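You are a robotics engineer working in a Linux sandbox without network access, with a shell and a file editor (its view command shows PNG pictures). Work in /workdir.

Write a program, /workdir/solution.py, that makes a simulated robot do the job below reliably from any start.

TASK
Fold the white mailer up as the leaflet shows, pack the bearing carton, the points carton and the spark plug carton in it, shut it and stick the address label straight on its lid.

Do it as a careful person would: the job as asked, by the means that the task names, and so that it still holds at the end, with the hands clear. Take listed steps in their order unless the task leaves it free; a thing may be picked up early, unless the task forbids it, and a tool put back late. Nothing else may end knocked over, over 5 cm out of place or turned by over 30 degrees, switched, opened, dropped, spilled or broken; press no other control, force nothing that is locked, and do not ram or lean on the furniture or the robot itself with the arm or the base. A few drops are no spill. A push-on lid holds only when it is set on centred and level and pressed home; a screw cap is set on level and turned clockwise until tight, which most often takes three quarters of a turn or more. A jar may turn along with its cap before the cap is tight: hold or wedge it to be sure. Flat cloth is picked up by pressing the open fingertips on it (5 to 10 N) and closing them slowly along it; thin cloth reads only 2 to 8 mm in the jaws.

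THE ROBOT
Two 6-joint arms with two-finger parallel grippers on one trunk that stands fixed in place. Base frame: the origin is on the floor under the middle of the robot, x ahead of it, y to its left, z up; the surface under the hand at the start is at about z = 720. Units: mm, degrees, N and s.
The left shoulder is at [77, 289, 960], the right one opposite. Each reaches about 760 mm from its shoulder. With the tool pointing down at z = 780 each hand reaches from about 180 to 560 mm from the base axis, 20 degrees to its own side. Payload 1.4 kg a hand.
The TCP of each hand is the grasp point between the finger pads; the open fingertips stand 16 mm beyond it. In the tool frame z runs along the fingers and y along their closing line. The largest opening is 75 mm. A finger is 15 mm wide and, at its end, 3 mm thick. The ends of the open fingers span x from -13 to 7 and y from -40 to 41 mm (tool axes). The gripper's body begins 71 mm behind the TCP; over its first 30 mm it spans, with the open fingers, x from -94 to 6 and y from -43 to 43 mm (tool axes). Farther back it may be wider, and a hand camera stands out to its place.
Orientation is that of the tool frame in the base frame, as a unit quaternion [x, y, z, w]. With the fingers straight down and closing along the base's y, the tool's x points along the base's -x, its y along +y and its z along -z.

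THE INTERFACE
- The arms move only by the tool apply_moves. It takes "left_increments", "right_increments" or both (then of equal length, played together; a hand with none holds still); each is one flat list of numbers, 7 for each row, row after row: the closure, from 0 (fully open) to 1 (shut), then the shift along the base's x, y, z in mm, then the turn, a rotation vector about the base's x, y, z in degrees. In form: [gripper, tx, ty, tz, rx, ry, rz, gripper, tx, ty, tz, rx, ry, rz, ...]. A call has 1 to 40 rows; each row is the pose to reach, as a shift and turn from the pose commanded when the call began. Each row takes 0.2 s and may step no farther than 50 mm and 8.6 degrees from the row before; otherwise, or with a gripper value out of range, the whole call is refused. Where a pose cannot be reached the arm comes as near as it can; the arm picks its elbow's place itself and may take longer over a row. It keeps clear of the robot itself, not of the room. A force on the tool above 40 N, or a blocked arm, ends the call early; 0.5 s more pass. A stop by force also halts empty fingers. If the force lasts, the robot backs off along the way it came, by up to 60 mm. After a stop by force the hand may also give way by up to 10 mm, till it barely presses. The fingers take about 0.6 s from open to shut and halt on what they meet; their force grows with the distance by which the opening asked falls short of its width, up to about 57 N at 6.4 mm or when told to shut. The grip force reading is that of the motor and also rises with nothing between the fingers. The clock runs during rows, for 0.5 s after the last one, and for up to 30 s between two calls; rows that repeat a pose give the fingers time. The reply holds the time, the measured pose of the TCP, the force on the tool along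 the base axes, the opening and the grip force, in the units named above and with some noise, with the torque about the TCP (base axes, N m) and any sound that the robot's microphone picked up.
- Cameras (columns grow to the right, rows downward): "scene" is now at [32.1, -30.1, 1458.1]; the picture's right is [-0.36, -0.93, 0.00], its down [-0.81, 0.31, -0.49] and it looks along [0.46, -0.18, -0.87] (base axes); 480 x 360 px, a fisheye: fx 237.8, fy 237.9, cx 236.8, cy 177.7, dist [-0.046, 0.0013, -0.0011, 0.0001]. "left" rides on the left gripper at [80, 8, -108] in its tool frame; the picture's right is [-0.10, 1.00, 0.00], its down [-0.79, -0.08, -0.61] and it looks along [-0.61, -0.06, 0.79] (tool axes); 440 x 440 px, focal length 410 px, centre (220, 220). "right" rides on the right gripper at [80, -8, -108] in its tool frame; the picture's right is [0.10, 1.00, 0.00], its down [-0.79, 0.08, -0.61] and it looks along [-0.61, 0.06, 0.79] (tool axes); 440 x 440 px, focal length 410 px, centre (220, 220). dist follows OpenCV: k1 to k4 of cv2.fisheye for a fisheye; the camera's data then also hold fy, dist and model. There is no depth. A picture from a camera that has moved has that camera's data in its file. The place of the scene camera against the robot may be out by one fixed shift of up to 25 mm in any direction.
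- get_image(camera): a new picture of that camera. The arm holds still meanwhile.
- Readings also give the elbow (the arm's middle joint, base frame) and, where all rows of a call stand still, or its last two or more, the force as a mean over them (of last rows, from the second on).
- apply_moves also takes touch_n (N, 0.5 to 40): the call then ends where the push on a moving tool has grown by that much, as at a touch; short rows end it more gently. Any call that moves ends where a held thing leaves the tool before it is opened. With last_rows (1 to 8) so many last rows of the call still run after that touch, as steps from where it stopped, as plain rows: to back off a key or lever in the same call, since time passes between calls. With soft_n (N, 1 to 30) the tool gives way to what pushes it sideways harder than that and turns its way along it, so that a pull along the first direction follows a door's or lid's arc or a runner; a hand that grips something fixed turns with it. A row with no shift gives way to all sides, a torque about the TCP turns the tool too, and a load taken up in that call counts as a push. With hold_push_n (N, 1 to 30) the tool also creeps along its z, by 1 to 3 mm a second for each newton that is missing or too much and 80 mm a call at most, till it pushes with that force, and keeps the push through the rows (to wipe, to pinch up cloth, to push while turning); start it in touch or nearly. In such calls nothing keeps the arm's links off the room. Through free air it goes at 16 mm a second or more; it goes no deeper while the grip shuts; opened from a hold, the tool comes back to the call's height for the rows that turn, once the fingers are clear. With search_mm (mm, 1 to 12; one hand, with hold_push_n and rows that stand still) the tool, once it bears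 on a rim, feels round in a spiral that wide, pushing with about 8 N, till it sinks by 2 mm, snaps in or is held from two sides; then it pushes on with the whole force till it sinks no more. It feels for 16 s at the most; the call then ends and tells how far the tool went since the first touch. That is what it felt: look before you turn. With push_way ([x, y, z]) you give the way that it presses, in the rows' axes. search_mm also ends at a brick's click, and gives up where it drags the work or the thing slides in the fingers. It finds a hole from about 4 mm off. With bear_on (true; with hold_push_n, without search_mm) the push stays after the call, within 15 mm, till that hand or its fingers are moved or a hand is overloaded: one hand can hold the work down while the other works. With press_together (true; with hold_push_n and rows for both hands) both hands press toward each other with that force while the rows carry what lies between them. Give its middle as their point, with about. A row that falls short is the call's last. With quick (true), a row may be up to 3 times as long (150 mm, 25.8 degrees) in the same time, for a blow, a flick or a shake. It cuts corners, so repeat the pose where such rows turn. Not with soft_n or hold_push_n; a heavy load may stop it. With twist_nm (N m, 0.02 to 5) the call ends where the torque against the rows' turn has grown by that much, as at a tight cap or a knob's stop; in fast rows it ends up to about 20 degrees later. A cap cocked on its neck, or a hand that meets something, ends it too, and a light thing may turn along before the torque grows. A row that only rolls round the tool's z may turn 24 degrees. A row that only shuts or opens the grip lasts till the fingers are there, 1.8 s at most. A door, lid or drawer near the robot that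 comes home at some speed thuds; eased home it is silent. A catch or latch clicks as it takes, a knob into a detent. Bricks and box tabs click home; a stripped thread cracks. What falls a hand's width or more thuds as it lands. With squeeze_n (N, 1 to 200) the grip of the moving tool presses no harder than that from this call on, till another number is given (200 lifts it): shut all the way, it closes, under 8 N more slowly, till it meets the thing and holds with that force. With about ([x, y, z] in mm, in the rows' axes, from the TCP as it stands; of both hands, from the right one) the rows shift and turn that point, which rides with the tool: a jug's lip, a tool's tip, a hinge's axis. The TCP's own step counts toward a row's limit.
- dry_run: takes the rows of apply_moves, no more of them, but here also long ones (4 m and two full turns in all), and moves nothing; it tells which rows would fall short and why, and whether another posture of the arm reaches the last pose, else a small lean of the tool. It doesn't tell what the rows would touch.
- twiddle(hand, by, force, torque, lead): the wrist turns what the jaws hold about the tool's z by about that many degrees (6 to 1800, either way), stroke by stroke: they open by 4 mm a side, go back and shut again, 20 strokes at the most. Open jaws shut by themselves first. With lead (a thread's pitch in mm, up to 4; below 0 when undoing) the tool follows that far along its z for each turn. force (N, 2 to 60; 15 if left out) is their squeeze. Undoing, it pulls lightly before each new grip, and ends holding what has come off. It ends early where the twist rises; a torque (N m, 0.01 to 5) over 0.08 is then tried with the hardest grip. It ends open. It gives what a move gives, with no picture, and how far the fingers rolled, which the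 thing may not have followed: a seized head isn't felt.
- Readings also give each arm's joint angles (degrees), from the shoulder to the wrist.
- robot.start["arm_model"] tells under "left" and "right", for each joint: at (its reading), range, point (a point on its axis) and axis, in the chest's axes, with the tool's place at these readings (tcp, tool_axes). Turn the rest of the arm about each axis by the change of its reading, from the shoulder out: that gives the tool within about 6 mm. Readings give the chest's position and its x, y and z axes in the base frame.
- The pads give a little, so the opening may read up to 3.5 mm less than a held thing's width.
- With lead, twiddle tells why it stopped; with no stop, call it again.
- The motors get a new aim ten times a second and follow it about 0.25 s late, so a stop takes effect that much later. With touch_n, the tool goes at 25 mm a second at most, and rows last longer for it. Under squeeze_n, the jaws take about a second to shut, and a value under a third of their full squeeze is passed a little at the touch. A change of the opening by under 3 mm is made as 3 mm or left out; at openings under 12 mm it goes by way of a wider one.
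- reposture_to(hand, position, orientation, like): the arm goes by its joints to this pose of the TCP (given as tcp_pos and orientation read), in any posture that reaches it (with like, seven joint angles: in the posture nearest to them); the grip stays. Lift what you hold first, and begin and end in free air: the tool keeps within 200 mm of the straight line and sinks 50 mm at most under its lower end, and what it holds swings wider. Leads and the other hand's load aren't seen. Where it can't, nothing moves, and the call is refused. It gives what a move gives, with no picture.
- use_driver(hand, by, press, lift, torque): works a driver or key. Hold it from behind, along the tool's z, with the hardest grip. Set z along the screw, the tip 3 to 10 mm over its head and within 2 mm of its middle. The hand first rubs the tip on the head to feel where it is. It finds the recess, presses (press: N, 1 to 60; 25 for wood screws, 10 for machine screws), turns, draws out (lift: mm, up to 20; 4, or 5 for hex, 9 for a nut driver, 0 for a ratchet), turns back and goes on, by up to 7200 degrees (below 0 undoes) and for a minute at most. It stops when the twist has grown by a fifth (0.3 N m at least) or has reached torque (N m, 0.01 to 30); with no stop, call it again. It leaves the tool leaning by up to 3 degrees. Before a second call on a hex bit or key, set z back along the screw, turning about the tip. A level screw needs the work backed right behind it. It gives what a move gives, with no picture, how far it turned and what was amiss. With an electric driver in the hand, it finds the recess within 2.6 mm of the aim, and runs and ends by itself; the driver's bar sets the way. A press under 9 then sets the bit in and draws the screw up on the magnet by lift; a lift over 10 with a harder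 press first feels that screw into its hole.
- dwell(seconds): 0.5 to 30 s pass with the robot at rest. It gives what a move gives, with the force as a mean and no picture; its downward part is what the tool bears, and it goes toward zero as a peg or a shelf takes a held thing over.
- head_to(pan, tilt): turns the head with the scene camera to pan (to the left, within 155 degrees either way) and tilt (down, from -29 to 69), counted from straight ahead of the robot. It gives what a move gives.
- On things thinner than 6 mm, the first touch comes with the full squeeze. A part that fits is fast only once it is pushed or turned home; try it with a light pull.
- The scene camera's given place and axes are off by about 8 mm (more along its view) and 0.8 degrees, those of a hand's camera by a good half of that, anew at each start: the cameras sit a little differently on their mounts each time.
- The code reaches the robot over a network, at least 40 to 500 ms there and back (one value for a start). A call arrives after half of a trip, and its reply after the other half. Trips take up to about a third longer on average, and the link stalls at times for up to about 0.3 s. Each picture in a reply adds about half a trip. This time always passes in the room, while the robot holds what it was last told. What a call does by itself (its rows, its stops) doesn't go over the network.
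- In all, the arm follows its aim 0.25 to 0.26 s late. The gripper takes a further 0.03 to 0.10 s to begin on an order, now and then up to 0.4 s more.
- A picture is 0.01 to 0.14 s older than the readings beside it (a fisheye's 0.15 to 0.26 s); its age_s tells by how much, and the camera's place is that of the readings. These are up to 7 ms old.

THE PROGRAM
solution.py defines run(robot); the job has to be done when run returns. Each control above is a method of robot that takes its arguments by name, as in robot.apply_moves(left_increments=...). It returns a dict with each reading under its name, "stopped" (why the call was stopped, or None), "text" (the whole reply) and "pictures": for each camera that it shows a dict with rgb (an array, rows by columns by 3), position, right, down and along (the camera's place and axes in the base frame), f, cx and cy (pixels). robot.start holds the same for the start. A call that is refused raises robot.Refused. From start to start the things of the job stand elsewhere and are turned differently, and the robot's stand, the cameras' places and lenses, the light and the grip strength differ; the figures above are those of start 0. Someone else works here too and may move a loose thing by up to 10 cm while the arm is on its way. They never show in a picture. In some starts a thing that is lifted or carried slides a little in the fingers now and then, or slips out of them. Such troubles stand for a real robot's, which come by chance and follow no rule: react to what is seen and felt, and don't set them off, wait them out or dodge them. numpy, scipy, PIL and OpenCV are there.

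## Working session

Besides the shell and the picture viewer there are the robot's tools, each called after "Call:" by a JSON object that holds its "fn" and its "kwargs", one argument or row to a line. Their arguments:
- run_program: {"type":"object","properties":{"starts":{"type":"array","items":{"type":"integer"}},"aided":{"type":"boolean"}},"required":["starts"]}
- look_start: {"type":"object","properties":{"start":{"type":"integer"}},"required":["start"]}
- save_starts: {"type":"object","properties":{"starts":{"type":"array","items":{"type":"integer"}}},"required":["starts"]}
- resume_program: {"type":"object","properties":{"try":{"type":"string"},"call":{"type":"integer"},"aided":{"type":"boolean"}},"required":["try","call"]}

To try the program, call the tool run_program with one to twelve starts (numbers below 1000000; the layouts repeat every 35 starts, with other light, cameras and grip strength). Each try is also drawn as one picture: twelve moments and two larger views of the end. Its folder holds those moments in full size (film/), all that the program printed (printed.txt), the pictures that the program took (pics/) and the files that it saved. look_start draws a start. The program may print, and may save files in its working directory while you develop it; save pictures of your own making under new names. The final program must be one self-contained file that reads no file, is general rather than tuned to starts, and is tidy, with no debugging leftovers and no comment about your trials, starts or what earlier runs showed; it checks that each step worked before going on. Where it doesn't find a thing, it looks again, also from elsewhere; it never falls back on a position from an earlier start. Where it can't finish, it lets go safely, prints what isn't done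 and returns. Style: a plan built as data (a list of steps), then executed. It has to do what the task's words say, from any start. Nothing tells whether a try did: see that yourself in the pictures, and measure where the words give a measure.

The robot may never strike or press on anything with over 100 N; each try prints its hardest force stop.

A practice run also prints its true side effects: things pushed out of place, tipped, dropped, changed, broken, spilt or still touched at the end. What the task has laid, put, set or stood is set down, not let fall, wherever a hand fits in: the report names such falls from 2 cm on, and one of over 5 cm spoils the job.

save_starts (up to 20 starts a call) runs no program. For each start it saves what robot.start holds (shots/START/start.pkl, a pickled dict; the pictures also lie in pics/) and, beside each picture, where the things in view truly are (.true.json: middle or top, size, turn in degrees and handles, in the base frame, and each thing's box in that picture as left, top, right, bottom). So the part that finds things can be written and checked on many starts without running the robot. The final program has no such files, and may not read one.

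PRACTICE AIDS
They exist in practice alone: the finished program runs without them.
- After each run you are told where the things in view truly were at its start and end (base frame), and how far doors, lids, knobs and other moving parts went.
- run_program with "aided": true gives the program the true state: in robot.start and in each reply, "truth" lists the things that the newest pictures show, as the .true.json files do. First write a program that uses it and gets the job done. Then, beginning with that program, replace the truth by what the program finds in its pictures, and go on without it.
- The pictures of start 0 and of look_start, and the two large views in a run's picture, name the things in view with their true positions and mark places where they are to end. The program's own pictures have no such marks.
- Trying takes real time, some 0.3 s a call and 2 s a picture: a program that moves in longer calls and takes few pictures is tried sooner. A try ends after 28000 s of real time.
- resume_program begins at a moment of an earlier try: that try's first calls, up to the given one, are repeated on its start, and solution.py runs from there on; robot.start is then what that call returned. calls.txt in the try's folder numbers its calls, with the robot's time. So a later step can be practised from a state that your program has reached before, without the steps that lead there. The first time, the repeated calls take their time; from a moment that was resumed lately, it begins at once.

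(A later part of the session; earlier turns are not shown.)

```bash
cd /workdir; cat src/c_see.py
```

```text
# ---------------------------------------------------------------- pictures

def sample(image, uv):
    return map_coordinates(image, [uv[..., 1], uv[..., 0]], order=1, cval=0.0)


def blur(image, sigma):
    return cv2.GaussianBlur(np.asarray(image, np.float32), (0, 0), sigma)


def grown(mask, size):
    """A mask widened by so many cells, or narrowed if that is below 0."""
    disc = cv2.getStructuringElement(cv2.MORPH_ELLIPSE, (2 * abs(size) + 1,) * 2)
    return (cv2.dilate if size > 0 else cv2.erode)(mask.astype(np.uint8), disc) > 0


class View:
    """A picture with the pose of the camera that took it. Its colours are measured against the table's."""

    def __init__(self, picture):
        self.pose = pose_of(picture["position"], picture["right"], picture["down"], picture["along"])
        self.focal = np.array([picture["f"], picture.get("fy", picture["f"])])
        self.centre = np.array([picture["cx"], picture["cy"]]) - 0.5
        self.fisheye = [] if picture.get("dist") is None else list(picture["dist"])
        #@ self.rgb=picture["rgb"]
        r, g, b = rgb = np.moveaxis(blur(picture["rgb"], 0.7) + 3, 2, 0)
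        brown = (1.6 * b < r) & (r < 2.7 * b) & (1.2 * g < r) & (r < 1.75 * g) & (g > 50)
        r, g, b = rgb / np.float32(np.median(rgb[:, brown], 1) if brown.sum() > 2000 else (125, 85, 60))[:, None, None]
        self.light, self.red, self.blue = g, np.log(r / g), np.log(b / g)
        self.card = (b - r) / 1.4                               # 1 on white card, 0 on the table
        self.foreign = np.minimum(np.hypot(self.red, self.blue) / 0.42, 1)
        self.free = np.ones_like(g)                             # 0 where the picture tells nothing

    def project(self, points, pose=None):
        p = apply(inv(self.pose if pose is None else pose), points)
        if not self.fisheye:
            return p[..., :2] / np.maximum(p[..., 2:], 1.0) * self.focal + self.centre
        radius = np.maximum(np.hypot(p[..., 0], p[..., 1]), 1e-9)
        angle = np.arctan2(radius, p[..., 2])
        bent = angle * np.polyval([*self.fisheye[::-1], 1], angle ** 2)
        return p[..., :2] * (bent / radius)[..., None] * self.focal + self.centre

    def plan(self, image, height=0.0):
        """An image of this view as it falls on the map's grid at a height over the table."""
        uv = self.project(GRID + (TABLE + height) * UP).astype(np.float32)
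        return cv2.remap(np.asarray(image, np.float32), uv[..., 0], uv[..., 1], cv2.INTER_LINEAR)

    def hide(self, middles, radii):
        """Marks what lies behind some balls as not seen."""
        self.free = self.free.copy()
        for middle, radius in zip(middles, radii):
            ray = middle - self.pose[:3, 3]
            if ray @ self.pose[:3, 2] > 20:
                across = unit(np.cross(ray, self.pose[:3, 0]))
                ring = [cos(a) * across + sin(a) * np.cross(unit(ray), across) for a in range(0, 360, 30)]
                cv2.fillConvexPoly(self.free, self.project(middle + (radius + 6) * np.array(ring)).round().astype(np.int32), 0)

    def cover(self, faces, zoom=1):
        """The pixels that some faces cover. A face is a pose and an outline in its plane z = 0."""
        mask = np.zeros(np.multiply(self.free.shape, zoom), np.uint8)
        for T, polygon in faces:
            ring = np.c_[polygon, np.zeros(len(polygon))]
            ring = np.linspace(ring, np.roll(ring, -1, 0), 3, endpoint=False, axis=1).reshape(-1, 3)
            uv = np.clip((self.project(apply(T, ring)) + 0.5) * zoom - 0.5, -9000, 9000)
            cv2.fillPoly(mask, [np.round(uv * 8).astype(np.int32)], 1, shift=3)
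        return mask


PITCH = 5.0
GRID = np.stack(np.meshgrid(np.arange(-150, 1101, PITCH), np.arange(-800, 801, PITCH), 0), -1)[:, :, 0]


def cell(points):
    """The map's column and row of points."""
    return (np.asarray(points)[..., :2] - GRID[0, 0, :2]) / PITCH


def peak(plan):
    """The highest value on a map, and its place."""
    return plan.max(), GRID.reshape(-1, 3)[plan.argmax()]


def rectangle(length, width):
    return mirrored([(length / 2, -width / 2), (length / 2, width / 2)])


def cuboid(T, size):
    """The faces of a block that stands with the middle of its foot at T."""
    x, y, z = size
    T = T @ shift(z=z / 2)
    return [(T @ facing @ shift(z=s * depth / 2), outline) for s in (-1, 1) for facing, depth, outline in (
        (rz(0), z, rectangle(x, y)), (rx(90), y, rectangle(x, z)), (ry(90), x, rectangle(z, y)))]


def edge_points(polygon, step=4.0):
    """Points along a counter-clockwise outline in the plane z = 0, and the outward normals there."""
    corners = np.c_[polygon, np.zeros(len(polygon))]
    runs = np.roll(corners, -1, 0) - corners
    counts = (np.linalg.norm(runs, axis=1) / step).astype(int)
    shares = np.concatenate([(np.arange(count) + 0.5) / count for count in counts if count])
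    corners, runs = np.repeat(corners, counts, 0), np.repeat(runs, counts, 0)
    return corners + shares[:, None] * runs, unit(np.cross(runs, UP))


def placed_edges(poses, points, normals):
    """Edge points, their normals and their tangents, each taken to the base frame by its pose."""
    turned = lambda vectors: (poses[..., :3, :3] @ vectors[..., None])[..., 0]
    return turned(points) + poses[..., :3, 3], turned(normals), turned(np.cross(UP, normals))


def seen_edges(view, points, normals, tangents):
    """The pixels of edge points, and the way outward across the edge there."""
    uv = view.project(points)
    across, along = (unit(view.project(points + way) - uv + 1e-9) for way in (normals, tangents))
    return uv, unit(across - along * (across * along).sum(1, keepdims=True) + 1e-9)


def outline(view, faces, step=4.0):
    """The edge points that lie on the faces' common outline in a view: their faces' numbers, the points, their normals."""
    edges = [edge_points(polygon, step) for _, polygon in faces]
    numbers = np.repeat(np.arange(len(faces)), [len(points) for points, _ in edges])
    points, normals = (np.vstack(part) for part in zip(*edges))
    uv, across = seen_edges(view, *placed_edges(np.array([T for T, _ in faces])[numbers], points, normals))
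    mask = view.cover(faces, 3)
    outside = np.all([map_coordinates(mask, 3 * (uv + d * across).T[::-1] + 1, order=0, cval=1) == 0 for d in (0.6, 1.8, 3)], 0)
    return numbers[outside], points[outside], normals[outside]


def seek(view, parts, frame, reach, yaws, step):
    """Tries a grid of shifts and turns of frame for the one at which outlines stand out best.

    Each part is an image and a function that gives, for a frame, faces that are bright in it.
    """
    pixels = step * view.focal[0] / np.linalg.norm(frame[:3, 3] - view.pose[:3, 3])
    parts = [(blur(image, 0.7 * pixels), faces_at) for image, faces_at in parts]
    line = np.arange(-int(reach / step), int(reach / step) + 1) * step
    shifts, best = np.array([(x, y, 0) for x in line for y in line]), (-np.inf, frame)
    for yaw in yaws:
        scores = np.zeros(len(shifts))
        for image, faces_at in parts:
            faces = faces_at(frame @ rz(yaw))
            numbers, points, normals = outline(view, faces, 2 * step)
            edges = placed_edges(np.array([T for T, _ in faces])[numbers], points, normals)
            uv, across = view.project(edges[0] + shifts[:, None]), 1.3 * pixels * seen_edges(view, *edges)[1]
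            fall = (sample(image, uv - across) - sample(image, uv + across)) * sample(view.free, uv + across)
            scores += fall.sum(1) / max(len(points), 1)
        if scores.max() > best[0]:
            best = scores.max(), shift(*shifts[scores.argmax()]) @ frame @ rz(yaw)
    return best[1]


def find_edges(view, image, edges, reach):
    """Seeks, across each edge, the steepest outward fall of image: which are found, where, and the way across."""
    uv, across = seen_edges(view, *edges)
    offsets = np.arange(-reach - 1, reach + 1.01, 0.25)
    line = uv[:, None] + across[:, None] * offsets[:, None]
    profile = sample(image, line)
    fall = profile[:, :-8] - profile[:, 8:]
    best = fall.argmax(1)
    found = (fall.max(1) > 0.15) & (sample(view.free, line).min(1) > 0.99) & (best > 0) & (best < fall.shape[1] - 1)
    return found, uv + across * offsets[4:-4][best][:, None], across


def fit_shape(view, image, faces_at, x, spread, reaches):
    """Fits the parameters x of faces_at(x), which may move by about spread, to the outline in an image.

    Gives the parameters, the information on them and the share of the visible outline that fits.
    """
    prior, spread = np.array(x, float), np.array(spread, float)
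    for reach in reaches:
        numbers, points, normals = outline(view, faces_at(x))
        edges_at = lambda x: placed_edges(np.array([T for T, _ in faces_at(x)])[numbers], points, normals)
        found, seen, across = find_edges(view, image, edges_at(x), reach)
        if found.sum() < 12:
            return prior, np.zeros((len(x), len(x))), 0.0
        misses = lambda x: ((view.project(edges_at(x)[0][found]) - seen[found]) * across[found]).sum(1)
        slope = (np.array([misses(x + d) for d in np.eye(len(x)) * 0.01]) - misses(x)).T / 0.01
        for _ in range(3):
            miss = misses(x)
            weight = 1 / (1 + (miss / (0.25 * reach)) ** 2)
            information = slope.T @ (weight[:, None] * slope)
            x = x - np.linalg.solve(information + np.diag(spread ** -2), slope.T @ (weight * miss) + (x - prior) / spread ** 2)
    uv, across = seen_edges(view, *edges_at(x))
    visible = np.minimum(*(sample(view.free, uv + d * across) for d in (-reach - 1, reach + 1))) > 0.99
    return x, information, (np.abs(misses(x)) < 0.5 * reach).sum() / max(visible.sum(), 1)


def fit_place(view, image, faces_at, frame, rise=0.01):
    """Fits the place and turn of a level thing, and its height by about rise: its frame, and the share that fits."""
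    frame_of = lambda x: shift(*x[:3]) @ frame @ rz(x[3])
    x, _, share = fit_shape(view, image, lambda x: faces_at(frame_of(x)), np.zeros(4), (20, 20, rise, 10),
                            (3, 2, 2) if view.fisheye else (10, 7, 5, 3, 3))
    return frame_of(x), share


# ---------------------------------------------------------------- finding things

BLANK = mirrored([
    (0, -111.5), (4, -112.3), (7.2, -114.5), (9.3, -118), (10, -122.3), (99.5, -122.3), (100, -120.5), (133, -118),
    (157.6, -104.1), (157.6, -68), (153.7, -64.3), (153.7, -63.3), (165, -63.3), (165, -59), (230.3, -56), (230.3, -44),
    (233, -43), (233, -22), (230.3, -21), (230.3, 21), (233, 22), (233, 43), (230.3, 44), (230.3, 56), (165, 59.2),
    (165, 63.3), (153.7, 63.3), (153.7, 64.3), (157.6, 68), (157.6, 104.3), (133, 118.7), (101, 120.8), (100, 122.4),
    (97, 123.5), (101, 126.7), (109, 130.6), (115.3, 135.3), (121.7, 141.5), (133.6, 157), (144.2, 176), (144.2, 217.7),
    (94, 235.2), (93.5, 242.5), (87.8, 242.5), (87.8, 277), (86.3, 283.5), (82, 290), (76, 294.8), (68, 297.3), (0, 297.3)])
LABEL, FEEDER = (90, 60), (118, 120, 75)


def blank_faces(frame):
    return [(frame @ shift(z=CARD), BLANK)]


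def label_faces(frame):
    """The label's frame lies at its middle; x runs from its free end into the feeder."""
    return [(frame, rectangle(*LABEL))]


def feeder_faces(frame):
    return cuboid(frame @ shift(37.5, 0, -FEEDER[2]), FEEDER)


def find_blank(view):
    """The flat blank's frame from a scene picture, and the share of its outline that is seen there."""
    plan = view.plan(np.clip(4 * view.card - 1, 0, 1))
    half, best = 66, (-np.inf,)
    for yaw in range(-180, 180, 4):
        inside = np.zeros((2 * half + 1,) * 2, np.float32)
        corners = np.array(BLANK) @ rz(yaw)[:2, :2].T / PITCH + half
        cv2.fillPoly(inside, [np.round(corners * 8).astype(np.int32)], 1.0, shift=3)
        score, place = peak(cv2.filter2D(plan, -1, blur(inside, 0.8) - blur(inside, 3), borderType=cv2.BORDER_CONSTANT))
        best = max(best, (score, *place[:2], yaw))
    frame = fit_place(view, view.card, blank_faces, on_table(*best[1:]))[0]
    return frame, fit_place(view, view.card, blank_faces, frame, 25.0)[1]


def match_blank(view, frame, search):
    """Where the blank seems to lie for this view's camera pose: its frame, the information on it, the share seen."""
    pivot = view.pose[:3, 3] + view.pose[:3, 2] * (TABLE - view.pose[2, 3]) / min(view.pose[2, 2], -0.5)
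    pivot, rest = shift(*pivot), shift(*-pivot) @ frame
    pivot = seek(view, [(np.clip(3 * view.card - 0.5, 0, 1), lambda T: blank_faces(T @ rest))], pivot, search,
                 np.arange(-int(search / 7.5), int(search / 7.5) + 1) * 1.5, 3.0)
    x, _, _ = fit_shape(view, view.card, lambda x: blank_faces(pivot @ nudge(x) @ rest), np.zeros(6), (50, 50, 30, 8, 8, 8),
                        (4, 3, 3, 2, 2) if view.fisheye else (14, 10, 7, 5, 3, 2, 2))
    frame = pivot @ nudge(x) @ rest
    _, information, share = fit_shape(view, view.card, lambda x: blank_faces(frame @ nudge(x)), np.zeros(6), np.ones(6), (2,))
    return frame, information, share


def find_table(view):
    """The cells of the map that belong to the table."""
    bare = grown(view.plan(view.foreign < 0.45) > 0.5, -3)
    _, labels, sizes, _ = cv2.connectedComponentsWithStats(bare.astype(np.uint8))
    parts = [k for k in range(1, len(sizes)) if sizes[k, 4] > 600 and 150 < GRID[labels == k][:, 0].mean() < 850]
    hull = cv2.convexHull(np.argwhere(np.isin(labels, parts))[:, ::-1].astype(np.int32))
    return grown(cv2.fillConvexPoly(np.zeros(bare.shape, np.uint8), hull, 1), 3)


class Carton:
    """One of the things to pack: its size, the test of its colour, its place in the mailer, and how it is held for that."""

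    def __init__(self, name, size, colour, slot, dip, ahead):
        self.name, self.size, self.colour, self.slot = name, size, colour, slot
        self.frame = None           # its x runs along the faces that are gripped for packing
        self.packing_grasp = self.grasp(dip, ahead)

    def grasp(self, dip, ahead, turn=0, roll=180):
        """The fingertips' pose in the carton's frame, a share of its length ahead of its middle, and its width there."""
        length, width = np.roll(self.size[:2], turn // 90)
        return rz(turn) @ shift(ahead * length, 0, self.size[2] / 2 - 1) @ heading(0, dip, roll), width

    def like_turns(self):
        """The turns that leave the carton's shape as it is."""
        return range(0, 360, 90 if self.size[0] == self.size[1] else 180)

    def faces(self, frame):
        return cuboid(frame, self.size)

    def coloured(self, view, where):
        """How much of this carton's colour shows at its best place among some cells of the map, and that place."""
        colour = self.colour(view) * view.free * (view.light > 0.2)
        return peak(blur(view.plan(colour, self.size[2]), 2.5) * where)

    def find(self, view, where):
        """The carton's frame on the table, or None."""
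        score, place = self.coloured(view, where)
        if score < 0.12:
            return None
        frame = seek(view, [(view.foreign, self.faces)], on_table(*place[:2], 0), 30, range(0, 180, 10), 2.5)
        frame, share = fit_place(view, view.foreign, self.faces, frame)
        #@ self.note=score,share
        return frame if share > 0.5 else None


def is_blue(view):
    return view.blue - view.red > 1.05


def is_red(view):
    return view.red > 0.27


def is_yellow(view):
    return (view.blue < -0.3) & (view.red < 0.15)


def list_cartons():
    return [Carton("bearing carton", (52, 52, 18), is_blue, (-22, 28), 48, -0.1),
            Carton("points carton", (40, 60, 20), is_red, (-22, -26), 65, 0.18),
            Carton("spark plug carton", (88, 24, 24), is_yellow, (41, 2), 58, 0)]


def find_label(view, where):
    """The frame of the label on its feeder, or None."""
    grey = (view.blue - view.red > 0.4) * view.free
    white, dark = (view.plan(grey * shade, FEEDER[2]) * where for shade in (view.light > 1.5, view.light < 1.2))
    score, place = peak((blur(white, 4) - blur(white, 14)) * blur(dark, 10))
    #@ NOTE[:]=score,
    if score < 0.08:
        return None
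    light = np.minimum(view.light / 2.2, 1)
    frame = seek(view, [(light, label_faces), (view.foreign, feeder_faces)], shift(*place[:2], TABLE + FEEDER[2]), 24,
                 range(-90, 91, 6), 3.0)
    frame, share = fit_place(view, light, label_faces, frame)
    #@ NOTE[:]=score,share
    return frame if share > (0.3 if view.fisheye else 0.75) else None


def mailer_faces(frame, angles):
    poses = {name: frame @ folded(name, angles) for name in PANELS}
    return [(poses[name] @ shift(z=z), PANELS[name][3]) for name in PANELS for z in (0, CARD)]


def best_angle(view, frame, angles, name, tried):
    """Of some angles of a crease, the one at which the mailer best covers the card that is seen."""
    card = np.interp(view.blue - view.red, (0, 0.63, 0.95, 1.2), (0, 1, 1, 0)) * (view.light > 0.75)
    evidence = (card - 0.55) * view.free
    scores = [(view.cover(mailer_faces(frame, {**angles, name: a})) * evidence).sum() - 0.05 * abs(a - angles.get(name, 0))
              for a in tried]
    return tried[int(np.argmax(scores))]


def fit_mailer(view, frame, angles, spreads):
    """The mailer's frame and angles, of which those in spreads are unsure by so much; and the share that fits."""
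    frame_of = lambda x: shift(*x[:2]) @ frame @ rz(x[2])
    angles_of = lambda x: {**angles, **dict(zip(spreads, x[3:]))}
    x, information, share = fit_shape(
        view, view.card, lambda x: mailer_faces(frame_of(x), angles_of(x)),
        np.r_[0, 0, 0, [angles.get(name, 0.0) for name in spreads]], (10, 10, 4, *spreads.values()), (4, 3, 2, 2))
    return frame_of(x), angles_of(x), share
```

```bash
cd /workdir; cat src/g_lid.py; cat src/h_label.py
```

```text
# ---------------------------------------------------------------- the lid

LID = 61.5                      # the height of the shut lid
TRAY = {**STANDING, **{side + part: angle for side in ("left ", "right ") for part, angle in (
    ("front ear", 90), ("back ear", 90), ("outer", 90), ("top", 80), ("inner", 100))}}


def hold_side(job, arm):
    """Holds the mailer by its side wall."""
    jaws = lambda height=0: shift(-99.5, -26, 44 + height) @ heading(90, 45, 180)
    job.swing(arm, Way(jaws(70), 40))
    job.confirm()
    job.move(arm, jaws(70), jaws())
    job.rig.settle(arm)
    job.rig.grip(arm, 0, 26)
    job.move(arm, Way(push=(0, 0, -12)))
    job.confirm()

    def release():
        job.move(arm, SLACK)
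        job.rig.grip(arm, 40)
        job.move(arm, jaws(70))
    return release


def at_flap(panel, lid, angle, point, slant, camera, tilt=0):
    """Jaws either side of a flap's plane, at a point of its crease's frame; they point at the crease, but for slant."""
    return crease(panel, {**TRAY, "lid": lid}) @ ry(-angle) @ shift(*point) @ ry(-tilt) @ tool(
        (0, 0, 0), (-cos(slant), sin(slant), 0), (camera * sin(slant), camera * cos(slant), 0))


def turn_flap(job, arm, panel, along, slant, moment, lids):
    """Turns the tuck or a wing in between the fingers, while the lid goes through the given angles."""
    def turned(a, share):
        lid = np.interp(a, (0, 105), lids)
        tip, hinge = at_flap(panel, lid, a, (26, along, 0), slant, 1), crease(panel, {**TRAY, "lid": lid})
        force = 0 * UP if "wing" in panel else rotate(rx(lid), BACK) * (moment + 4 * (lids[0] - lid)) / 120
        torque = -hinge[:3, 1] * moment - np.cross(tip[:3, 3] - apply(hinge, (0, along, 0)), force)
        return Way(tip, 0, share * np.r_[force, torque])

    #@ nm=panel.replace('left',arm.name); K=('lid','tuck','Llidwing','Rlidwing','fW','bW'); base={**job.assume}; job.assume=base; TOUCH.add(nm)
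    start = at_flap(panel, 0, lids[0], (26, along, 0), slant, 1)
    job.swing(arm, Way(start @ shift(z=-80), 50))
    job.move(arm, start)
    job.rig.settle(arm)
    job.move(arm, Way(turned(0, 0).tip, 20), speed=60)
    job.rig.grip(arm, 0)
    #@ brief(job,'pinched',arm,arm.name,*K); job.assume=lambda s:{**base,nm:105*s,'lid':np.interp(s,(0,1),lids)}
    job.follow(arm, *[turned(a, min(1, a / 30)) for a in steps(0, 105, 10)], most=3)
    job.rig.wait(8)
    #@ brief(job,'turned',arm,'scene',*K); job.assume=lambda s:{**base,nm:105-40*s,'lid':np.interp(105-40*s,(0,105),lids)}
    job.move(arm, *[turned(a, (a - 65) / 40) for a in steps(105, 65, 10)])
    #@ job.assume=job.assume(1)
    job.rig.grip(arm, 24)
    job.draw_back(arm, 70)
    #@ brief(job,'let go',arm,'',*K)


def flatten_wing(job, arm):
    """Squeezes a wing that has been turned in flat against the lid, so that it keeps more than a right angle."""
    def beside(x, width):
        """One finger is just behind the lid, with its tip so far out from the wing's crease."""
        return at_flap("left wing", 0, 0, (x, -190, width / 2 - 5), 35, -1)

    def astride(x, width=44):
        return Way(beside(x, width), width, (np.interp(x, (-25, 0, 25, 35), (3.2, 4.5, 1.4, 0)), 0, 0))

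    #@ nm=arm.name+' wing'; K=('lid','tuck','Llidwing','Rlidwing','LWtop','RWtop'); base={**job.assume}; job.assume=base; TOUCH.add(nm); lids=(0,0)
    job.swing(arm, Way(astride(50).tip @ shift(z=-35), 44))
    job.move(arm, astride(50))
    job.rig.settle(arm)
    #@ brief(job,'before',arm,arm.name,*K); job.assume=lambda s:{**base,nm:65+60*s*s,'lid':np.interp(s,(0,.67),lids)}
    job.follow(arm, *map(astride, steps(50, -25, 7)), most=6)
    #@ brief(job,'astride',arm,arm.name,*K); job.assume=None
    job.move(arm, astride(-25, 14), speed=30)
    job.rig.grip(arm, 0)
    job.move(arm, SLACK)
    job.rig.wait(10)
    #@ brief(job,'flat',arm,arm.name,*K)
    job.move(arm, Way(beside(-25, 72), 72), beside(40, 72), speed=50)
    #@ job.assume={**base,nm:103,'lid':lids[1]/2}; brief(job,'flap done',arm,'scene',*K)


def fold_wing(job, arm):
    #@ job.assume={**job.angles}; TOUCH.update([a+b for a in ('left ','right ') for b in ('outer','inner','top','front ear')])
    release = hold_side(job, job.other(arm))
    if job.angles.get(arm.name + " wing", 0) < 45:
        turn_flap(job, arm, "left wing", -205, 33, 160, (0, 0))
        job.angles[arm.name + " wing"] = 65
    flatten_wing(job, arm)
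    job.angles[arm.name + " wing"] = 103
    job.stand_off(arm)
    release()
    job.stand_off(job.other(arm))


def fold_tuck(job, arm):
    #@ job.assume={**job.angles}
    if job.angles.get("tuck", 0) > 40:
        return
    release = hold_side(job, job.other(arm))
    turn_flap(job, arm, "tuck", 65, -14, 280, (15, -28))
    job.angles["tuck"] = 58
    job.stand_off(arm)
    release()
    job.stand_off(job.other(arm))


def shut_lid(job, arm):
    """Brings the lid down with one finger on it, while the other keeps the tuck turned in. That pushes the mailer
    back, so the other hand backs it up."""
    helper = job.other(arm)

    def jaws(lid, point, tilt, slant, width, finger):
        T = at_flap("tuck", lid, 0, (point[0], -24, point[2]), slant, 1, tilt)
        return T @ shift(0, -finger * np.sign(T[:3, 1] @ rotate(rx(lid), -BACK)) * width / 2, 0)

    def push(lid, along, onto):
        return rotate(crease("tuck", {**TRAY, "lid": lid}), (-along, 0, onto))

    def tucking(tuck):
        lid, tilt, slant, width, along, onto = between(tuck, (
            (58, -5, 12, -48, 58, 0, 0), (62, 5, 5, -46, 58, 1.5, 0.4), (70, 13, 0, -42, 58, 3, 0.2), (82, 15, -10, -38, 58, 4.3, 0),
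            (95, 14, -18, -35, 54, 5.5, -0.3), (113, 14, -28, -35, 46, 6.6, -0.6)))
        return Way(jaws(lid, apply(ry(-tuck), (40, 0, -1.4)), tilt, slant, width, 1), width, push(lid, along, onto))

    def astride(lid, along=7.0):
        return Way(jaws(lid, (-30, 0, -1.4), -30, -35, 33, -1), 33, push(lid, along, np.interp(lid, (14, 30), (0, 2.2 - along / 7))),
                   loose=push(lid, 1, 0))

    def pressing(lid, width=62):
        return Way(jaws(lid, (-30, 0, -1.4), -10 - 0.7 * lid, -35, width, -1), width, push(lid, 0, 3.5))

    def backing(force=0.0, off=0.0):
        return Way(shift(-26 - off, 68 + off / 2, 46 + off) @ heading(-3, 45, 90), 0, -force * BACK, loose=BACK)

    #@ K=('lid','tuck','Llidwing','Rlidwing','fW','bW'); base={**TRAY,'tuck':58,'left wing':104,'right wing':104}; job.assume={**base,'lid':-5}; TOUCH.update(['lid','front','tuck'])
    job.swing(helper, backing(off=70))
    job.swing(arm, Way(shift(-50, 0, 25) @ tucking(58).tip, 58))
    job.confirm()
    job.move(arm, shift(z=14) @ tucking(58).tip)
    job.rig.settle(arm)
    #@ brief(job,'before',arm,arm.name,*K)
    for tuck in (58, 60, 62, 66, *steps(66, 113, 6), 113):
        #@ job.assume={**base,'lid':np.interp(tuck,(58,62,70),(-5,5,14)),'tuck':tuck}
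        job.follow(arm, tucking(tuck), most=3)
        #@ brief(job,'t%d'%tuck,arm,arm.name*int(tuck in(62,113)),*K,wait=0)
    job.move(helper, shift(0, 14) @ backing().tip, backing(0.8), speed=80)
    job.rig.grip(arm, 33)
    #@ brief(job,'backed',helper,helper.name,*K); brief(job,'   ',arm,'',wait=0)
    for lid in steps(14, 66, 7):
        #@ job.assume={**base,'lid':lid,'tuck':114}
        way = astride(lid)
        job.rig.follow(job.placed({arm: [way], helper: [backing(max(0.8, way.push[1] - 0.5))]}), most=3)
        #@ brief(job,'a%d'%lid,arm,arm.name*int(lid>65),*K,wait=0)
    job.rig.move(job.placed({arm: [Way(pressing(68, 33).tip, 33, push(68, 2, 3))], helper: [backing(1.5)]}), 60)
    #@ brief(job,'turned',arm,arm.name,*K,wait=0)
    for lid in (69, 73, 78, 84, 90, 90):
        #@ job.assume={**base,'lid':lid,'tuck':np.interp(lid,(70,90),(104,90))}
        job.follow(arm, pressing(lid), most=3, speed=50)
        #@ brief(job,'p%d'%lid,arm,arm.name*int(lid==78),*K,wait=0)
        if (arm.tip - arm.wanted)[2, 3] > 16:
            raise Failed("the lid doesn't go down")
    for force in (6, 9):
        job.move(arm, Way(push=(0, 0, -force)))
        #@ brief(job,'press',arm,'',*K)
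    job.move(helper, Way(shift(0, 14) @ backing().tip, push=(0, 0, 0)), backing(off=70))
    job.rig.wait(8)
    #@ brief(job,'home',arm,'',*K)
    job.move(arm, SLACK, shift(z=80) @ pressing(90).tip, speed=40)
    job.angles.update(lid=90, tuck=90)
    job.stand_off(arm, helper)


def lid_is_shut(job, arm):
    """Looks at the lid from the side."""
    helper = job.other(arm)
    job.locate()
    job.swing(helper, Way(shift(-150, 0, 120) @ heading(0, 82, 180), OPEN))
    job.angles["lid"] = job.fit(job.look(helper), job.frame, ["lid"])[1]["lid"]
    #@ brief(job,'lid seen at %.0f'%job.angles['lid'],helper,helper.name,'lid','tuck','LWtop','RWtop')
    job.stand_off(helper)
    return job.angles["lid"] > 84


# ---------------------------------------------------------------- the label

PINCHED = 14.0                  # the length of the label's free end that is taken between the fingers
PEEL = ((3, 12, 4), (8, 25, 10), (16, 38, 15), (20, 52, 15), (15, 70, 15), (0, 90, 10))      # ahead, up, more dip
LABEL_PLACE = (17, -4)


def at_label(dip, slant):
    """Jaws over and under a strip that runs along x and dips; they point along it, but for slant."""
    return ry(dip) @ tool((0, 0, 0), (cos(slant), sin(slant), 0), (0, -1, 0))


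def laying(job, slant, angle, height=0):
    """The pose at which the label's far end lies on the lid and the rest of it rises at an angle."""
    free = LABEL[0] - PINCHED - 4
    far_end = job.frame @ shift(LABEL_PLACE[0], LABEL_PLACE[1] + LABEL[0] / 2, LID) @ rz(90)
    return far_end @ shift(-free * cos(angle), 0, free * sin(angle) + height) @ at_label(28, slant)


def peel_label(job, arm):
    """Takes the label by its free end and peels it off the feeder. Gives the slant of the fingers on it."""
    def path(label, dip, slant):
        pose = lambda x, z, more=0: label @ shift(PINCHED - LABEL[0] / 2 + x, 0, z) @ at_label(dip + more, slant)
        return [pose(-42, 30), pose(-22, 3), pose(0, 0)] + [pose(*step) for step in PEEL]

    def merit(dip, slant):
        room = arm.room(*path(job.label, dip, slant), laying(job, slant, 5), laying(job, slant, 38, 30))
        return min(room, 5) - (dip - 30) / 8 - abs(slant - 5) / 20

    job.label = job.find(find_label, "label")
    dip, slant = max(product(range(30, 56, 5), range(-15, 56, 10)), key=lambda choice: merit(*choice))
    job.swing_to(arm, Way(path(job.label, dip, slant)[0], OPEN))
    job.rig.settle(arm)
    view = job.look(arm)
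    light = np.minimum(view.light / 2.2, 1)
    seen = max((fit_place(view, light, label_faces, seek(view, [(light, label_faces)], shift(z=z) @ job.label, 14, (-4, 0, 4), 2.0), 6.0)
                for z in (-6, 0, 6)), key=lambda fit: fit[1])
    #@ print('   label',dip,slant,(seen[0]-job.label)[:3,3],round(yaw_of(seen[0])-yaw_of(job.label),1),round(seen[1],2))
    if seen[1] < 0.6:
        raise Moved("the label isn't where it was")
    _, before, grasp, *peel = path(seen[0], dip, slant)
    job.rig.move({arm: [Way(before, 26)]}, 60)
    job.rig.settle(arm)
    job.rig.move({arm: [grasp]}, 30)
    job.rig.settle(arm)
    #@ brief(job,'at label',arm,arm.name)
    job.rig.grip(arm, 0)
    job.rig.move({arm: peel}, 30)
    #@ brief(job,'peeled',arm,arm.name)
    return slant


def stick_label(job, arm):
    """Lays the label on the lid from its far end on; the other hand presses it down."""
    helper = job.other(arm)
    dab = lambda y, height=0: shift(LABEL_PLACE[0], LABEL_PLACE[1] + y, LID + height) @ heading(-15, 58, 180)
    slant = peel_label(job, arm)
    job.locate()
    job.swing_to(arm, laying(job, slant, 38, 55))
    job.confirm()
    job.rig.move({arm: [laying(job, slant, 38, 55), laying(job, slant, 38, 12)]})
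    job.rig.settle(arm, within=0.5)
    #@ brief(job,'above',arm,arm.name)
    for angle in (38, 30, 20, 10, 5):
        job.rig.move({arm: [laying(job, slant, angle)]}, 30)
        job.rig.settle(arm, tries=2)
    job.swing(helper, Way(shift(-135, 10, 25) @ dab(24), 0))
    job.move(helper, dab(24, 20), dab(24, 6))
    job.rig.settle(helper)
    job.move(helper, dab(24), Way(push=(0, 0, -7)), speed=30)
    job.rig.wait(1)
    #@ brief(job,'pressed',helper,helper.name)
    job.rig.grip(arm, 6)
    away = [shift(*rotate(job.frame, way)) @ laying(job, slant, 5) for way in ((0, -15, 5), (0, -35, 15), (110, -45, 60))]
    job.rig.move({arm: away[:2]}, 20)
    job.rig.move({arm: away[2:]})
    job.stand_off(arm)
    job.move(helper, SLACK, dab(24, 25))
    for y, width in product((36, 18, 0, -18, -36), (0, 40)):
        pose = lambda height: shift(LABEL_PLACE[0], LABEL_PLACE[1] + y, LID + height) @ heading(60, 80, 180)
        job.move(helper, Way(pose(14), width), pose(2), Way(push=-7 * UP), SLACK, pose(14), speed=60)
    job.move(helper, pose(60))
    job.stand_off(helper)


def label_is_on(job, arm):
    """Whether the label's print is seen on the lid, and lies straight."""
    over = lambda dip: Way(shift(-20, -10 + 2 * (dip - 105), LID + 80) @ heading(90, dip, 180), OPEN)
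    job.swing(arm, over(job.handiest(arm, (105, 95, 85, 75), lambda dip: [over(dip)])))
    view = job.look(arm)
    job.stand_off(arm)
    x, y = np.meshgrid(np.arange(-75, 75, 0.5), np.arange(-52, 52, 0.5))
    uv = view.project(apply(job.frame, np.stack([x, y, 0 * x + LID], -1)))
    light = sample(view.light, uv)
    ink = (light < 0.92 * blur(light, 5)) & grown(sample(view.free, uv) > 0.99, -12)
    if ink.sum() < 400:
        return False
    lines = lambda a: np.square(np.histogram(y[ink] * cos(a) - x[ink] * sin(a), np.arange(-90.25, 90))[0]).sum()
    skew = max(np.arange(-30, 30, 0.5), key=lines)
    #@ print('   ink',ink.sum(),skew,x[ink].mean(),y[ink].mean())
    return abs(skew) < 8
```

```bash
cd /workdir; cat src/b_arm.py
```

```text
# ---------------------------------------------------------------- arms

JOINT_RANGE = np.array([[-148, 173], [-88, 118], [28, 175], [-88, 88], [2, 178], [-118, 118]], float)
FRICTION = np.array([0.28, 1.08, 0.68, 0.6, 0.62, 0.62])     # how far each joint trails its aim
STIFFNESS = np.array([80.0, 80.0, 80.0, 10.0, 10.0, 10.0])   # N m / rad
YIELD = 0.6                                                  # the share of the sag that a push causes too
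OPEN = 75.0
TIP = shift(1, 0, 16)                                        # between the fingertips, from the TCP
FLANGE = shift(166.3, 0, -44) @ ry(90)
MOST_GIVE = 112.0                                            # an arm that gives way farther counts as blocked
MOST_LEAN = 25.0                                             # off a wanted pose that is out of reach
HAND = ((1, 2, 11, 6), (-2, 3, 0, 10), (-8, 6, -15, 16), (-14, 13, -38, 21), (-48, 13, -46, 20),     # x, y, z, radius
        (-14, 28, -71, 27), (-44, 28, -71, 27), (-75, 28, -71, 27), (-44, 0, -105, 33), (-44, 0, -135, 33), (-44, 0, -170, 36),
        (10, 0, -123, 11), (32, 0, -123, 11), (54, 0, -123, 11), (88, 8, -118, 21))

# What an arm's readings are off by, and how far that may be: joint zeros, sag under the arm's own
# weight, the place and lean of its foot, and the seat of its camera.
ZERO, SAG, FOOT, MOUNT, GEAR = slice(0, 6), slice(6, 12), slice(12, 18), slice(18, 24), slice(24, 30)
ARM_MEAN = np.r_[np.zeros(6), 0, 0.07, 0.15, 1.0, 2.0, 0.5, np.zeros(4), -1.0, 0, np.zeros(12)]
ARM_SPREAD = np.r_[1.5, 1.5, 1.5, 3, 3, 3, 0.01, 0.05, 0.15, 0.5, 0.8, 0.5, 8, 5, 4, 0.5, 0.6, 0.01,
                   6, 4, 8, 0.6, 0.6, 0.6, 0.4, 0.2, 0.3, 0.3, 0.5, 0.1]


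def chain(side, q):
    """The TCP's pose, and a point on each joint's axis and that axis, for the joint angles q."""
    links = ((shift(60, 300 * side, 960), 2, -side, q[0]), (shift(20), 1, 1, q[1]),
             (shift(z=264), 1, 1, q[2] - 90), (shift(245, 0, 60), 1, 1, q[3]),
             (shift(74), 2, side, q[4] - 90), (np.eye(4), 0, -side, q[5]))
    T, points, axes = np.eye(4), [], []
    for link, axis, sign, angle in links:
        T = T @ link @ turn(axis, sign * angle)
        points.append(T[:3, 3])
        axes.append(sign * T[:3, axis])
    return T @ FLANGE, np.array(points), np.array(axes)


def joints_for(side, T):
    """The joint angles for a TCP pose, and the room left to the nearest limit (below 0: out of reach)."""
    wrist = apply(T, [-44, 0, -166.3]) - [60, 300 * side, 960]
    swing = np.degrees(np.arctan2(wrist[1], wrist[0]))
    z, wrist = rotate(rz(-swing), [T[:3, 2], wrist])
    q5 = 90 + side * np.degrees(np.arcsin(np.clip(z[1], -1, 1)))
    pitch = wrap(np.degrees(np.arctan2(-z[2], z[0])) - 90) + 90
    x, y = wrist[0] - 20 - 74 * cos(pitch), wrist[2] + 74 * sin(pitch)
    upper, fore, span = 264.0, np.hypot(245, 60), np.hypot(x, y)
    bend = np.arccos(np.clip((span ** 2 - upper ** 2 - fore ** 2) / (2 * upper * fore), -1, 1))
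    q2 = np.degrees(np.arctan2(x, y) - np.arctan2(fore * np.sin(bend), upper + fore * np.cos(bend)))
    q3 = np.degrees(bend + np.arctan2(60, 245))
    roll = inv(rz(swing) @ ry(pitch) @ rz(side * (q5 - 90))) @ T @ ry(-90)
    q = np.array([-side * swing, q2, q3, pitch - q2 - q3 + 90, q5,
                  -side * np.degrees(np.arctan2(roll[2, 1], roll[1, 1]))])
    return q, min((q - JOINT_RANGE[:, 0]).min(), (JOINT_RANGE[:, 1] - q).min(), upper + fore - span)


def off_deck(side, q):
    """The room that the wrist, the camera and the open fingers have to the deck that stands out from the robot's trunk."""
    (x, _, z), *parts = apply(chain(side, q)[0], [(-44, 0, -166.3), (95, 0, -118), *product((-86, 0), (-58, 58), [-52])])
    return np.array([max(x - 205, z - 975), *(max(x - 176, z - 920, 790 - z) for x, _, z in parts)]) / 2


def pose_of(position, *axes):
    T = shift(*position)
    u, _, v = np.linalg.svd(np.array(axes, float).T)
    T[:3, :3] = u @ v
    return T


class Arm:
    """One arm: its readings, what it was last told, and where its fingertips truly are."""

    def __init__(self, name, reply):
        self.name, self.side = name, 1 if name == "left" else -1
        self.errors = ARM_MEAN.copy()
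        self.read(reply)
        picture = reply["pictures"][name]
        self.lens = inv(chain(self.side, self.q)[0]) @ pose_of(
            picture["position"], picture["right"], picture["down"], picture["along"])
        self.aim = self.q.copy()        # the joint angles last commanded
        self.lead = np.zeros(6)         # the part of the aim that overcomes the joints' friction
        self.goal = self.q.copy()       # the readings wanted
        self.push = np.zeros(6)         # the force and the torque (N mm) wanted at the fingertips
        self.extra = np.zeros(3)        # the part of that force that keeps them on their path
        self.width = min(self.opening, OPEN)
        self.adrift = False             # whether a row that fell short has left the aim unsure

    def read(self, reply):
        if self.name + "_joint angles" in reply:
            self.q = np.delete(np.array(reply[self.name + "_joint angles"], float), 2)
            self.opening = reply[self.name + "_opening"]
            self.grip_force = reply[self.name + "_finger_force"]
            self.force = np.array(reply.get(self.name + "_mean force", reply[self.name + "_force"]), float)

    def bent(self, q, errors):
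        """How far the links stand from the readings q."""
        T, points, axes = chain(self.side, q)
        weights = ((8.0, apply(T, [-35, 0, -120]), 6), (10.0, (points[2] + points[3]) / 2, 3), (5.0, points[3], 3))
        load = sum((np.arange(6) < reach) * (axes * np.cross(at - points, -newtons * UP)).sum(1)
                   for newtons, at, reach in weights) / 1000
        return errors[ZERO] + errors[SAG] * load + errors[GEAR] * (q - [30, 25, 90, 50, 90, 0]) / 60

    def foot(self, errors):
        shoulder = shift(60, 300 * self.side, 960)
        return shoulder @ nudge(errors[FOOT]) @ inv(shoulder)

    def tcp(self, q, errors):
        return self.foot(errors) @ chain(self.side, q + self.bent(q, errors))[0]

    def camera(self, q, errors):
        return self.tcp(q, errors) @ self.lens @ nudge(errors[MOUNT])

    def tip_at(self, q):
        return self.tcp(q, self.errors) @ TIP

    @property
    def tip(self):
        torque = np.radians(self.aim - self.lead - self.q) * STIFFNESS
        return self.tip_at(self.q - YIELD * self.errors[SAG] * torque)

    @property
    def wanted(self):
        return self.tip_at(self.goal)

    def exact(self, tip):
        """The readings at which the fingertips truly have this pose, and the room left to the limits and the trunk."""
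        true, room = joints_for(self.side, inv(self.foot(self.errors)) @ tip @ inv(TIP))
        q = true - self.bent(true - self.errors[ZERO], self.errors)
        q = true - self.bent(q, self.errors)
        return q, min(room, (q - JOINT_RANGE[:, 0]).min(), (JOINT_RANGE[:, 1] - q).min(), *off_deck(self.side, q))

    def room(self, *tips):
        return min(self.exact(tip)[1] for tip in tips)

    def solve(self, tip, push=np.zeros(6)):
        """The readings that bring the fingertips to this pose or, with the least lean, to its place."""
        q, room = self.exact(tip)
        give = self.give(q, push)
        low, high = JOINT_RANGE[:, 0] + 3 - np.minimum(give, 0), JOINT_RANGE[:, 1] - 3 - np.maximum(give, 0)
        on_deck = lambda q: np.minimum(off_deck(self.side, q + give) - 3, 0)
        if room > 3 and (low < q).all() and (q < high).all() and not on_deck(q).any():
            return q

        def misses(q):
            T = self.tip_at(q)
            return np.r_[(T - tip)[:3, 3], 0.15 * rotvec(T @ inv(tip)), on_deck(q)]

        fit = least_squares(misses, np.clip(q, low + 0.1, high - 0.1), bounds=(low, high), ftol=1e-3, max_nfev=15)
        if np.linalg.norm(fit.fun) > 0.15 * MOST_LEAN:
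            raise Failed("the %s hand can't reach %s" % (self.name, tip[:3, 3].round()))
        #@ LEANS.append((self.name,np.linalg.norm(fit.fun)/0.15))
        return fit.x

    def body(self, q, width):
        """Balls that cover the arm and its hand: their middles and radii."""
        T, points, axes = chain(self.side, q + self.bent(q, self.errors))
        hand = np.array([(x, y * s + width / 2 * s * (z > -60), z, r) for x, y, z, r in HAND for s in (-1, 1)])
        fore = points[3] - points[2]
        crook = points[2] + 0.057 * fore + 0.231 * np.cross(fore, axes[2])
        links = [np.linspace((*a, r), (*b, r), count) for a, b, r, count in (
            (points[1], points[2], 42, 8), (crook, points[3], 38, 9), (points[3], points[4], 38, 3),
            (points[4], points[4] + 66 * self.side * axes[4], 38, 3))]
        balls = np.vstack([np.c_[apply(T, hand[:, :3]), hand[:, 3]], *links])
        return apply(self.foot(self.errors), balls[:, :3]), balls[:, 3]

    def give(self, q, push):
        """How far the joints' aim has to lie beyond q for the fingertips to push with this force and torque."""
        T, points, axes = chain(self.side, q)
        torque = (axes * (np.cross((T @ TIP)[:3, 3] - points, push[:3]) + push[3:])).sum(1) / 1000
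        return np.degrees(torque / STIFFNESS) + YIELD * self.errors[SAG] * torque

    def stride(self, begin, end):
        return gap(chain(self.side, begin)[0], chain(self.side, end)[0])

    def increments(self, rows):
        """Rows of (joint aims, opening) as apply_moves takes them."""
        origin, flat = chain(self.side, self.aim)[0], []
        for aim, width in rows:
            T = chain(self.side, aim)[0]
            flat += [1 - width / OPEN, *(T[:3, 3] - origin[:3, 3]), *rotvec(T @ inv(origin))]
        return [float(v) for v in flat]

    def fall_short(self, before, report):
        """A row that is out of reach leaves the aim on the way to it from the row before. Gives the distance left."""
        missing = np.array(re.search(r"short by ([\d.]+) mm and ([\d.]+)", report).groups(), float)
        share = missing @ (1, 3) / max(np.dot(self.stride(before, self.aim), (1, 3)), 1e-6)
        self.aim, self.adrift = self.aim + min(share, 1) * (before - self.aim), True
        return missing @ (1, 3)

    def softness(self):
        """How far the fingertips give way, in mm for each newton, as a 3 x 3 matrix."""
        return np.array([self.tip_at(self.goal + self.give(self.goal, push))[:3, 3] - self.wanted[:3, 3]
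                         for push in np.eye(6)[:3]]).T


class Way:
    """A stretch of one hand's motion: where it ends, and its opening and push there.

    Along the direction loose, Rig.follow lets the push alone rule.
    """

    def __init__(self, tip=None, width=None, push=None, joints=None, loose=(0, 0, 0)):
        self.tip, self.width, self.joints, self.loose = tip, width, joints, np.array(loose, float)
        self.push = None if push is None else np.r_[push, np.zeros(6 - len(push))]

    def placed(self, frame, side):
        """This Way, given in frame, in the base frame; for side -1 its mirror image."""
        T = frame @ np.diag([side, 1, 1, 1])
        tip = None if self.tip is None else T @ self.tip @ np.diag([1, side, 1, 1])
        push = None if self.push is None else np.r_[rotate(T, self.push[:3]), side * rotate(T, self.push[3:])]
        return Way(tip, self.width, push, self.joints, rotate(T, self.loose))


def as_way(step):
    return step if isinstance(step, Way) else Way(step)


SLACK = Way(push=(0, 0, 0))


class Rig:
    """The robot's two arms, moved so that the true fingertips follow given paths."""

    def __init__(self, robot):
        self.robot = robot
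        self.left, self.right = Arm("left", robot.start), Arm("right", robot.start)
        self.arms = (self.left, self.right)
        self.heard, self.calls = "", 0
        self.jolts = []                 # the counts of calls at the last stops by force

    def call(self, control, **arguments):
        self.calls += 1
        reply = getattr(self.robot, control)(**arguments)
        for arm in self.arms:
            arm.read(reply)
        self.heard += str(reply.get("heard") or "")
        return reply

    def wait(self, seconds=0.5):
        self.resume(self.call("dwell", seconds=seconds)["stopped"])

    def send(self, aims, **options):
        """Plays rows of (joint aims, opening) for one or both arms."""
        arms, rows = list(aims), list(zip(*aims.values()))
        while rows:
            played = [(0, [(arm.aim, arm.width) for arm in arms])]          # each with the count of rows done by then
            for number, row in enumerate(rows):
                last = played[-1][1]
                size = max(max(np.divide(arm.stride(a[0], b[0]), (45, 7.5))) for arm, a, b in zip(arms, last, row))
                played += [(number + (s == 1), [(a[0] + s * (b[0] - a[0]), b[1]) for a, b in zip(last, row)])
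                           for s in np.linspace(0, 1, int(size) + 2)[1:]]
            played = played[:41]
            reply = self.call("apply_moves", **options, **{
                arm.name + "_increments": arm.increments([row[k] for _, row in played[1:]]) for k, arm in enumerate(arms)})
            short = {arm: reply[key] for arm in arms for key in reply if key.startswith(arm.name + " hand out of reach")}
            ended = re.search(r"row (\d+)", reply["stopped"] or "".join(short.values()))
            played = played[:1 + int(ended.group(1))] if ended else played
            for arm, end in zip(arms, played[-1][1]):
                arm.aim, arm.width = end
            self.resume(reply["stopped"])
            for arm, report in () if reply["stopped"] else short.items():
                if arm.fall_short(played[-2][1][arms.index(arm)][0], report) > (60 if arm.push.any() else 22):
                    raise Failed("a pose is out of reach: " + report)
            rows = rows[max(played[-1][0], bool(short)):]

    def resume(self, stop):
        """A stop makes both arms slack. After a passing jolt, they take up their aims again, gently."""
        if stop:
            #@ print('   stop dev',*[(a.name[0],a.aim-a.q,np.round(gap(a.tip_at(a.aim),a.tip_at(a.q))),a.q.round()) for a in self.arms])
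            aims = {arm: [(q, arm.width) for q in np.linspace(arm.q, arm.aim, 8)[1:]] for arm in self.arms}
            for arm in self.arms:
                arm.aim, arm.adrift = arm.q.copy(), False
            if "left the tool" not in stop:
                self.jolts = [call for call in self.jolts if call > self.calls - 8] + [self.calls]
                if "blocked" in stop or len(self.jolts) > 2:
                    raise Failed("a move was cut short: " + stop)
            self.send(aims)

    def anchor(self, arm):
        """Gives a free hand its pose outright, so that its aim is sure again."""
        T = chain(arm.side, arm.goal)[0]
        self.call("reposture_to", hand=arm.name, position=T[:3, 3].tolist(), like=np.insert(arm.goal, 2, 0).tolist(),
                  orientation=Rotation.from_matrix(T[:3, :3]).as_quat().tolist())
        arm.aim, arm.lead, arm.adrift = arm.goal, np.zeros(6), False

    def grip(self, arm, width, squeeze=200):
        self.send({arm: [(arm.aim, width)]}, squeeze_n=squeeze)
        self.wait()

    def move(self, paths, speed=120.0, **options):
        """Moves one or both hands through lists of Ways, stretch by stretch in step."""
        paths = {arm: list(map(as_way, ways)) for arm, ways in paths.items()}
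        aims = {arm: [] for arm in paths}
        state = {arm: (arm.goal, arm.width, arm.push, arm.lead) for arm in paths}
        for k in range(max(map(len, paths.values()))):
            ways = {arm: ways[k] if k < len(ways) else Way() for arm, ways in paths.items()}
            count = max(self.rows_for(arm, state[arm], way, speed) for arm, way in ways.items())
            for arm, way in ways.items():
                q0, width0, push0, lead = state[arm]
                width = width0 if way.width is None else way.width
                push = push0 if way.push is None else way.push
                q, begin = q0, arm.tip_at(q0)
                notches = max(1, abs(width - width0) // 3.2)            # the jaws make no smaller steps
                for s in np.arange(1, count + 1) / count:
                    last, pushing = q, push0 + s * (push - push0)
                    if way.joints is not None:
                        q = q0 + s * (way.joints - q0)
                    else:
                        q = arm.solve(begin if way.tip is None else blend(begin, way.tip, s), pushing)
                    lead, give = np.clip(lead + 12 * (q - last), -FRICTION, FRICTION), arm.give(q, pushing)
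                    #@ LOADS.append((arm.name,round(np.abs(give[3:]).max(),1),round(np.abs(give[:3]).max(),1)))
                    aims[arm].append((q + lead + give, width0 + np.floor(s * notches) / notches * (width - width0)))
                state[arm] = q, width, push, lead
        for arm in paths:
            arm.goal, _, arm.push, arm.lead = state[arm]
            arm.extra = arm.extra * arm.push.any()
        self.send(aims, **options)

    def follow(self, paths, most=6.0, speed=80.0, **options):
        """As move, but with up to so many newtons more, where the work holds the fingertips off their path."""
        for k in range(max(map(len, paths.values()))):
            step = {}
            for arm, ways in paths.items():
                way = as_way(ways[min(k, len(ways) - 1)])
                firm = np.eye(3) - np.outer(way.loose, way.loose)
                extra = firm @ (arm.extra + 0.8 * np.linalg.solve(
                    firm @ arm.softness() @ firm + np.eye(3), (arm.wanted - arm.tip)[:3, 3]))
                arm.extra = extra * min(1.0, most / max(np.linalg.norm(extra), 1e-6))
                step[arm] = [Way(way.tip, way.width, np.r_[arm.extra, 0, 0, 0] + (0 if way.push is None else way.push))]
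            self.move(step, speed, **options)

    @staticmethod
    def rows_for(arm, state, way, speed):
        q0, width, push, _ = state
        begin = arm.tip_at(q0)
        end = way.tip if way.tip is not None else begin if way.joints is None else arm.tip_at(way.joints)
        distance, angle = gap(begin, end)
        swing = np.abs(arm.exact(end)[0] - q0).max()
        rows = max(distance / (0.2 * speed), max(angle, swing) / min(0.05 * speed, 5.0))
        if way.joints is not None:
            rows = max(rows, np.abs(way.joints - q0)[:3].sum() / (0.025 * speed))
        if way.width is not None:
            rows = max(rows, abs(way.width - width) / (0.4 * speed))
        if way.push is not None:
            rows = max(rows, np.linalg.norm((way.push - push) / [2, 2, 2, 150, 150, 150]))
        return max(1, int(np.ceil(rows)))

    def settle(self, *arms, within=0.8, tries=4):
        """Trims the aim of free hands till the readings are the wanted ones."""
        for _ in range(tries):
            self.wait()
            aims = {}
            for arm in arms:
                distance, angle = gap(arm.tip, arm.wanted)
                if distance > within or angle > within:
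                    miss = arm.goal - arm.q
                    onward = np.sign(miss) == np.sign(arm.lead)
                    trimmed = np.where(onward, arm.lead + miss, np.sign(miss) * 0.85 * FRICTION)
                    arm.lead = np.where(np.abs(miss) > 0.12, np.clip(trimmed, -3, 3), arm.lead)
                    aims[arm] = [(arm.goal + arm.lead + arm.give(arm.goal, arm.push), arm.width)]
            if not aims:
                return
            self.send(aims)
```

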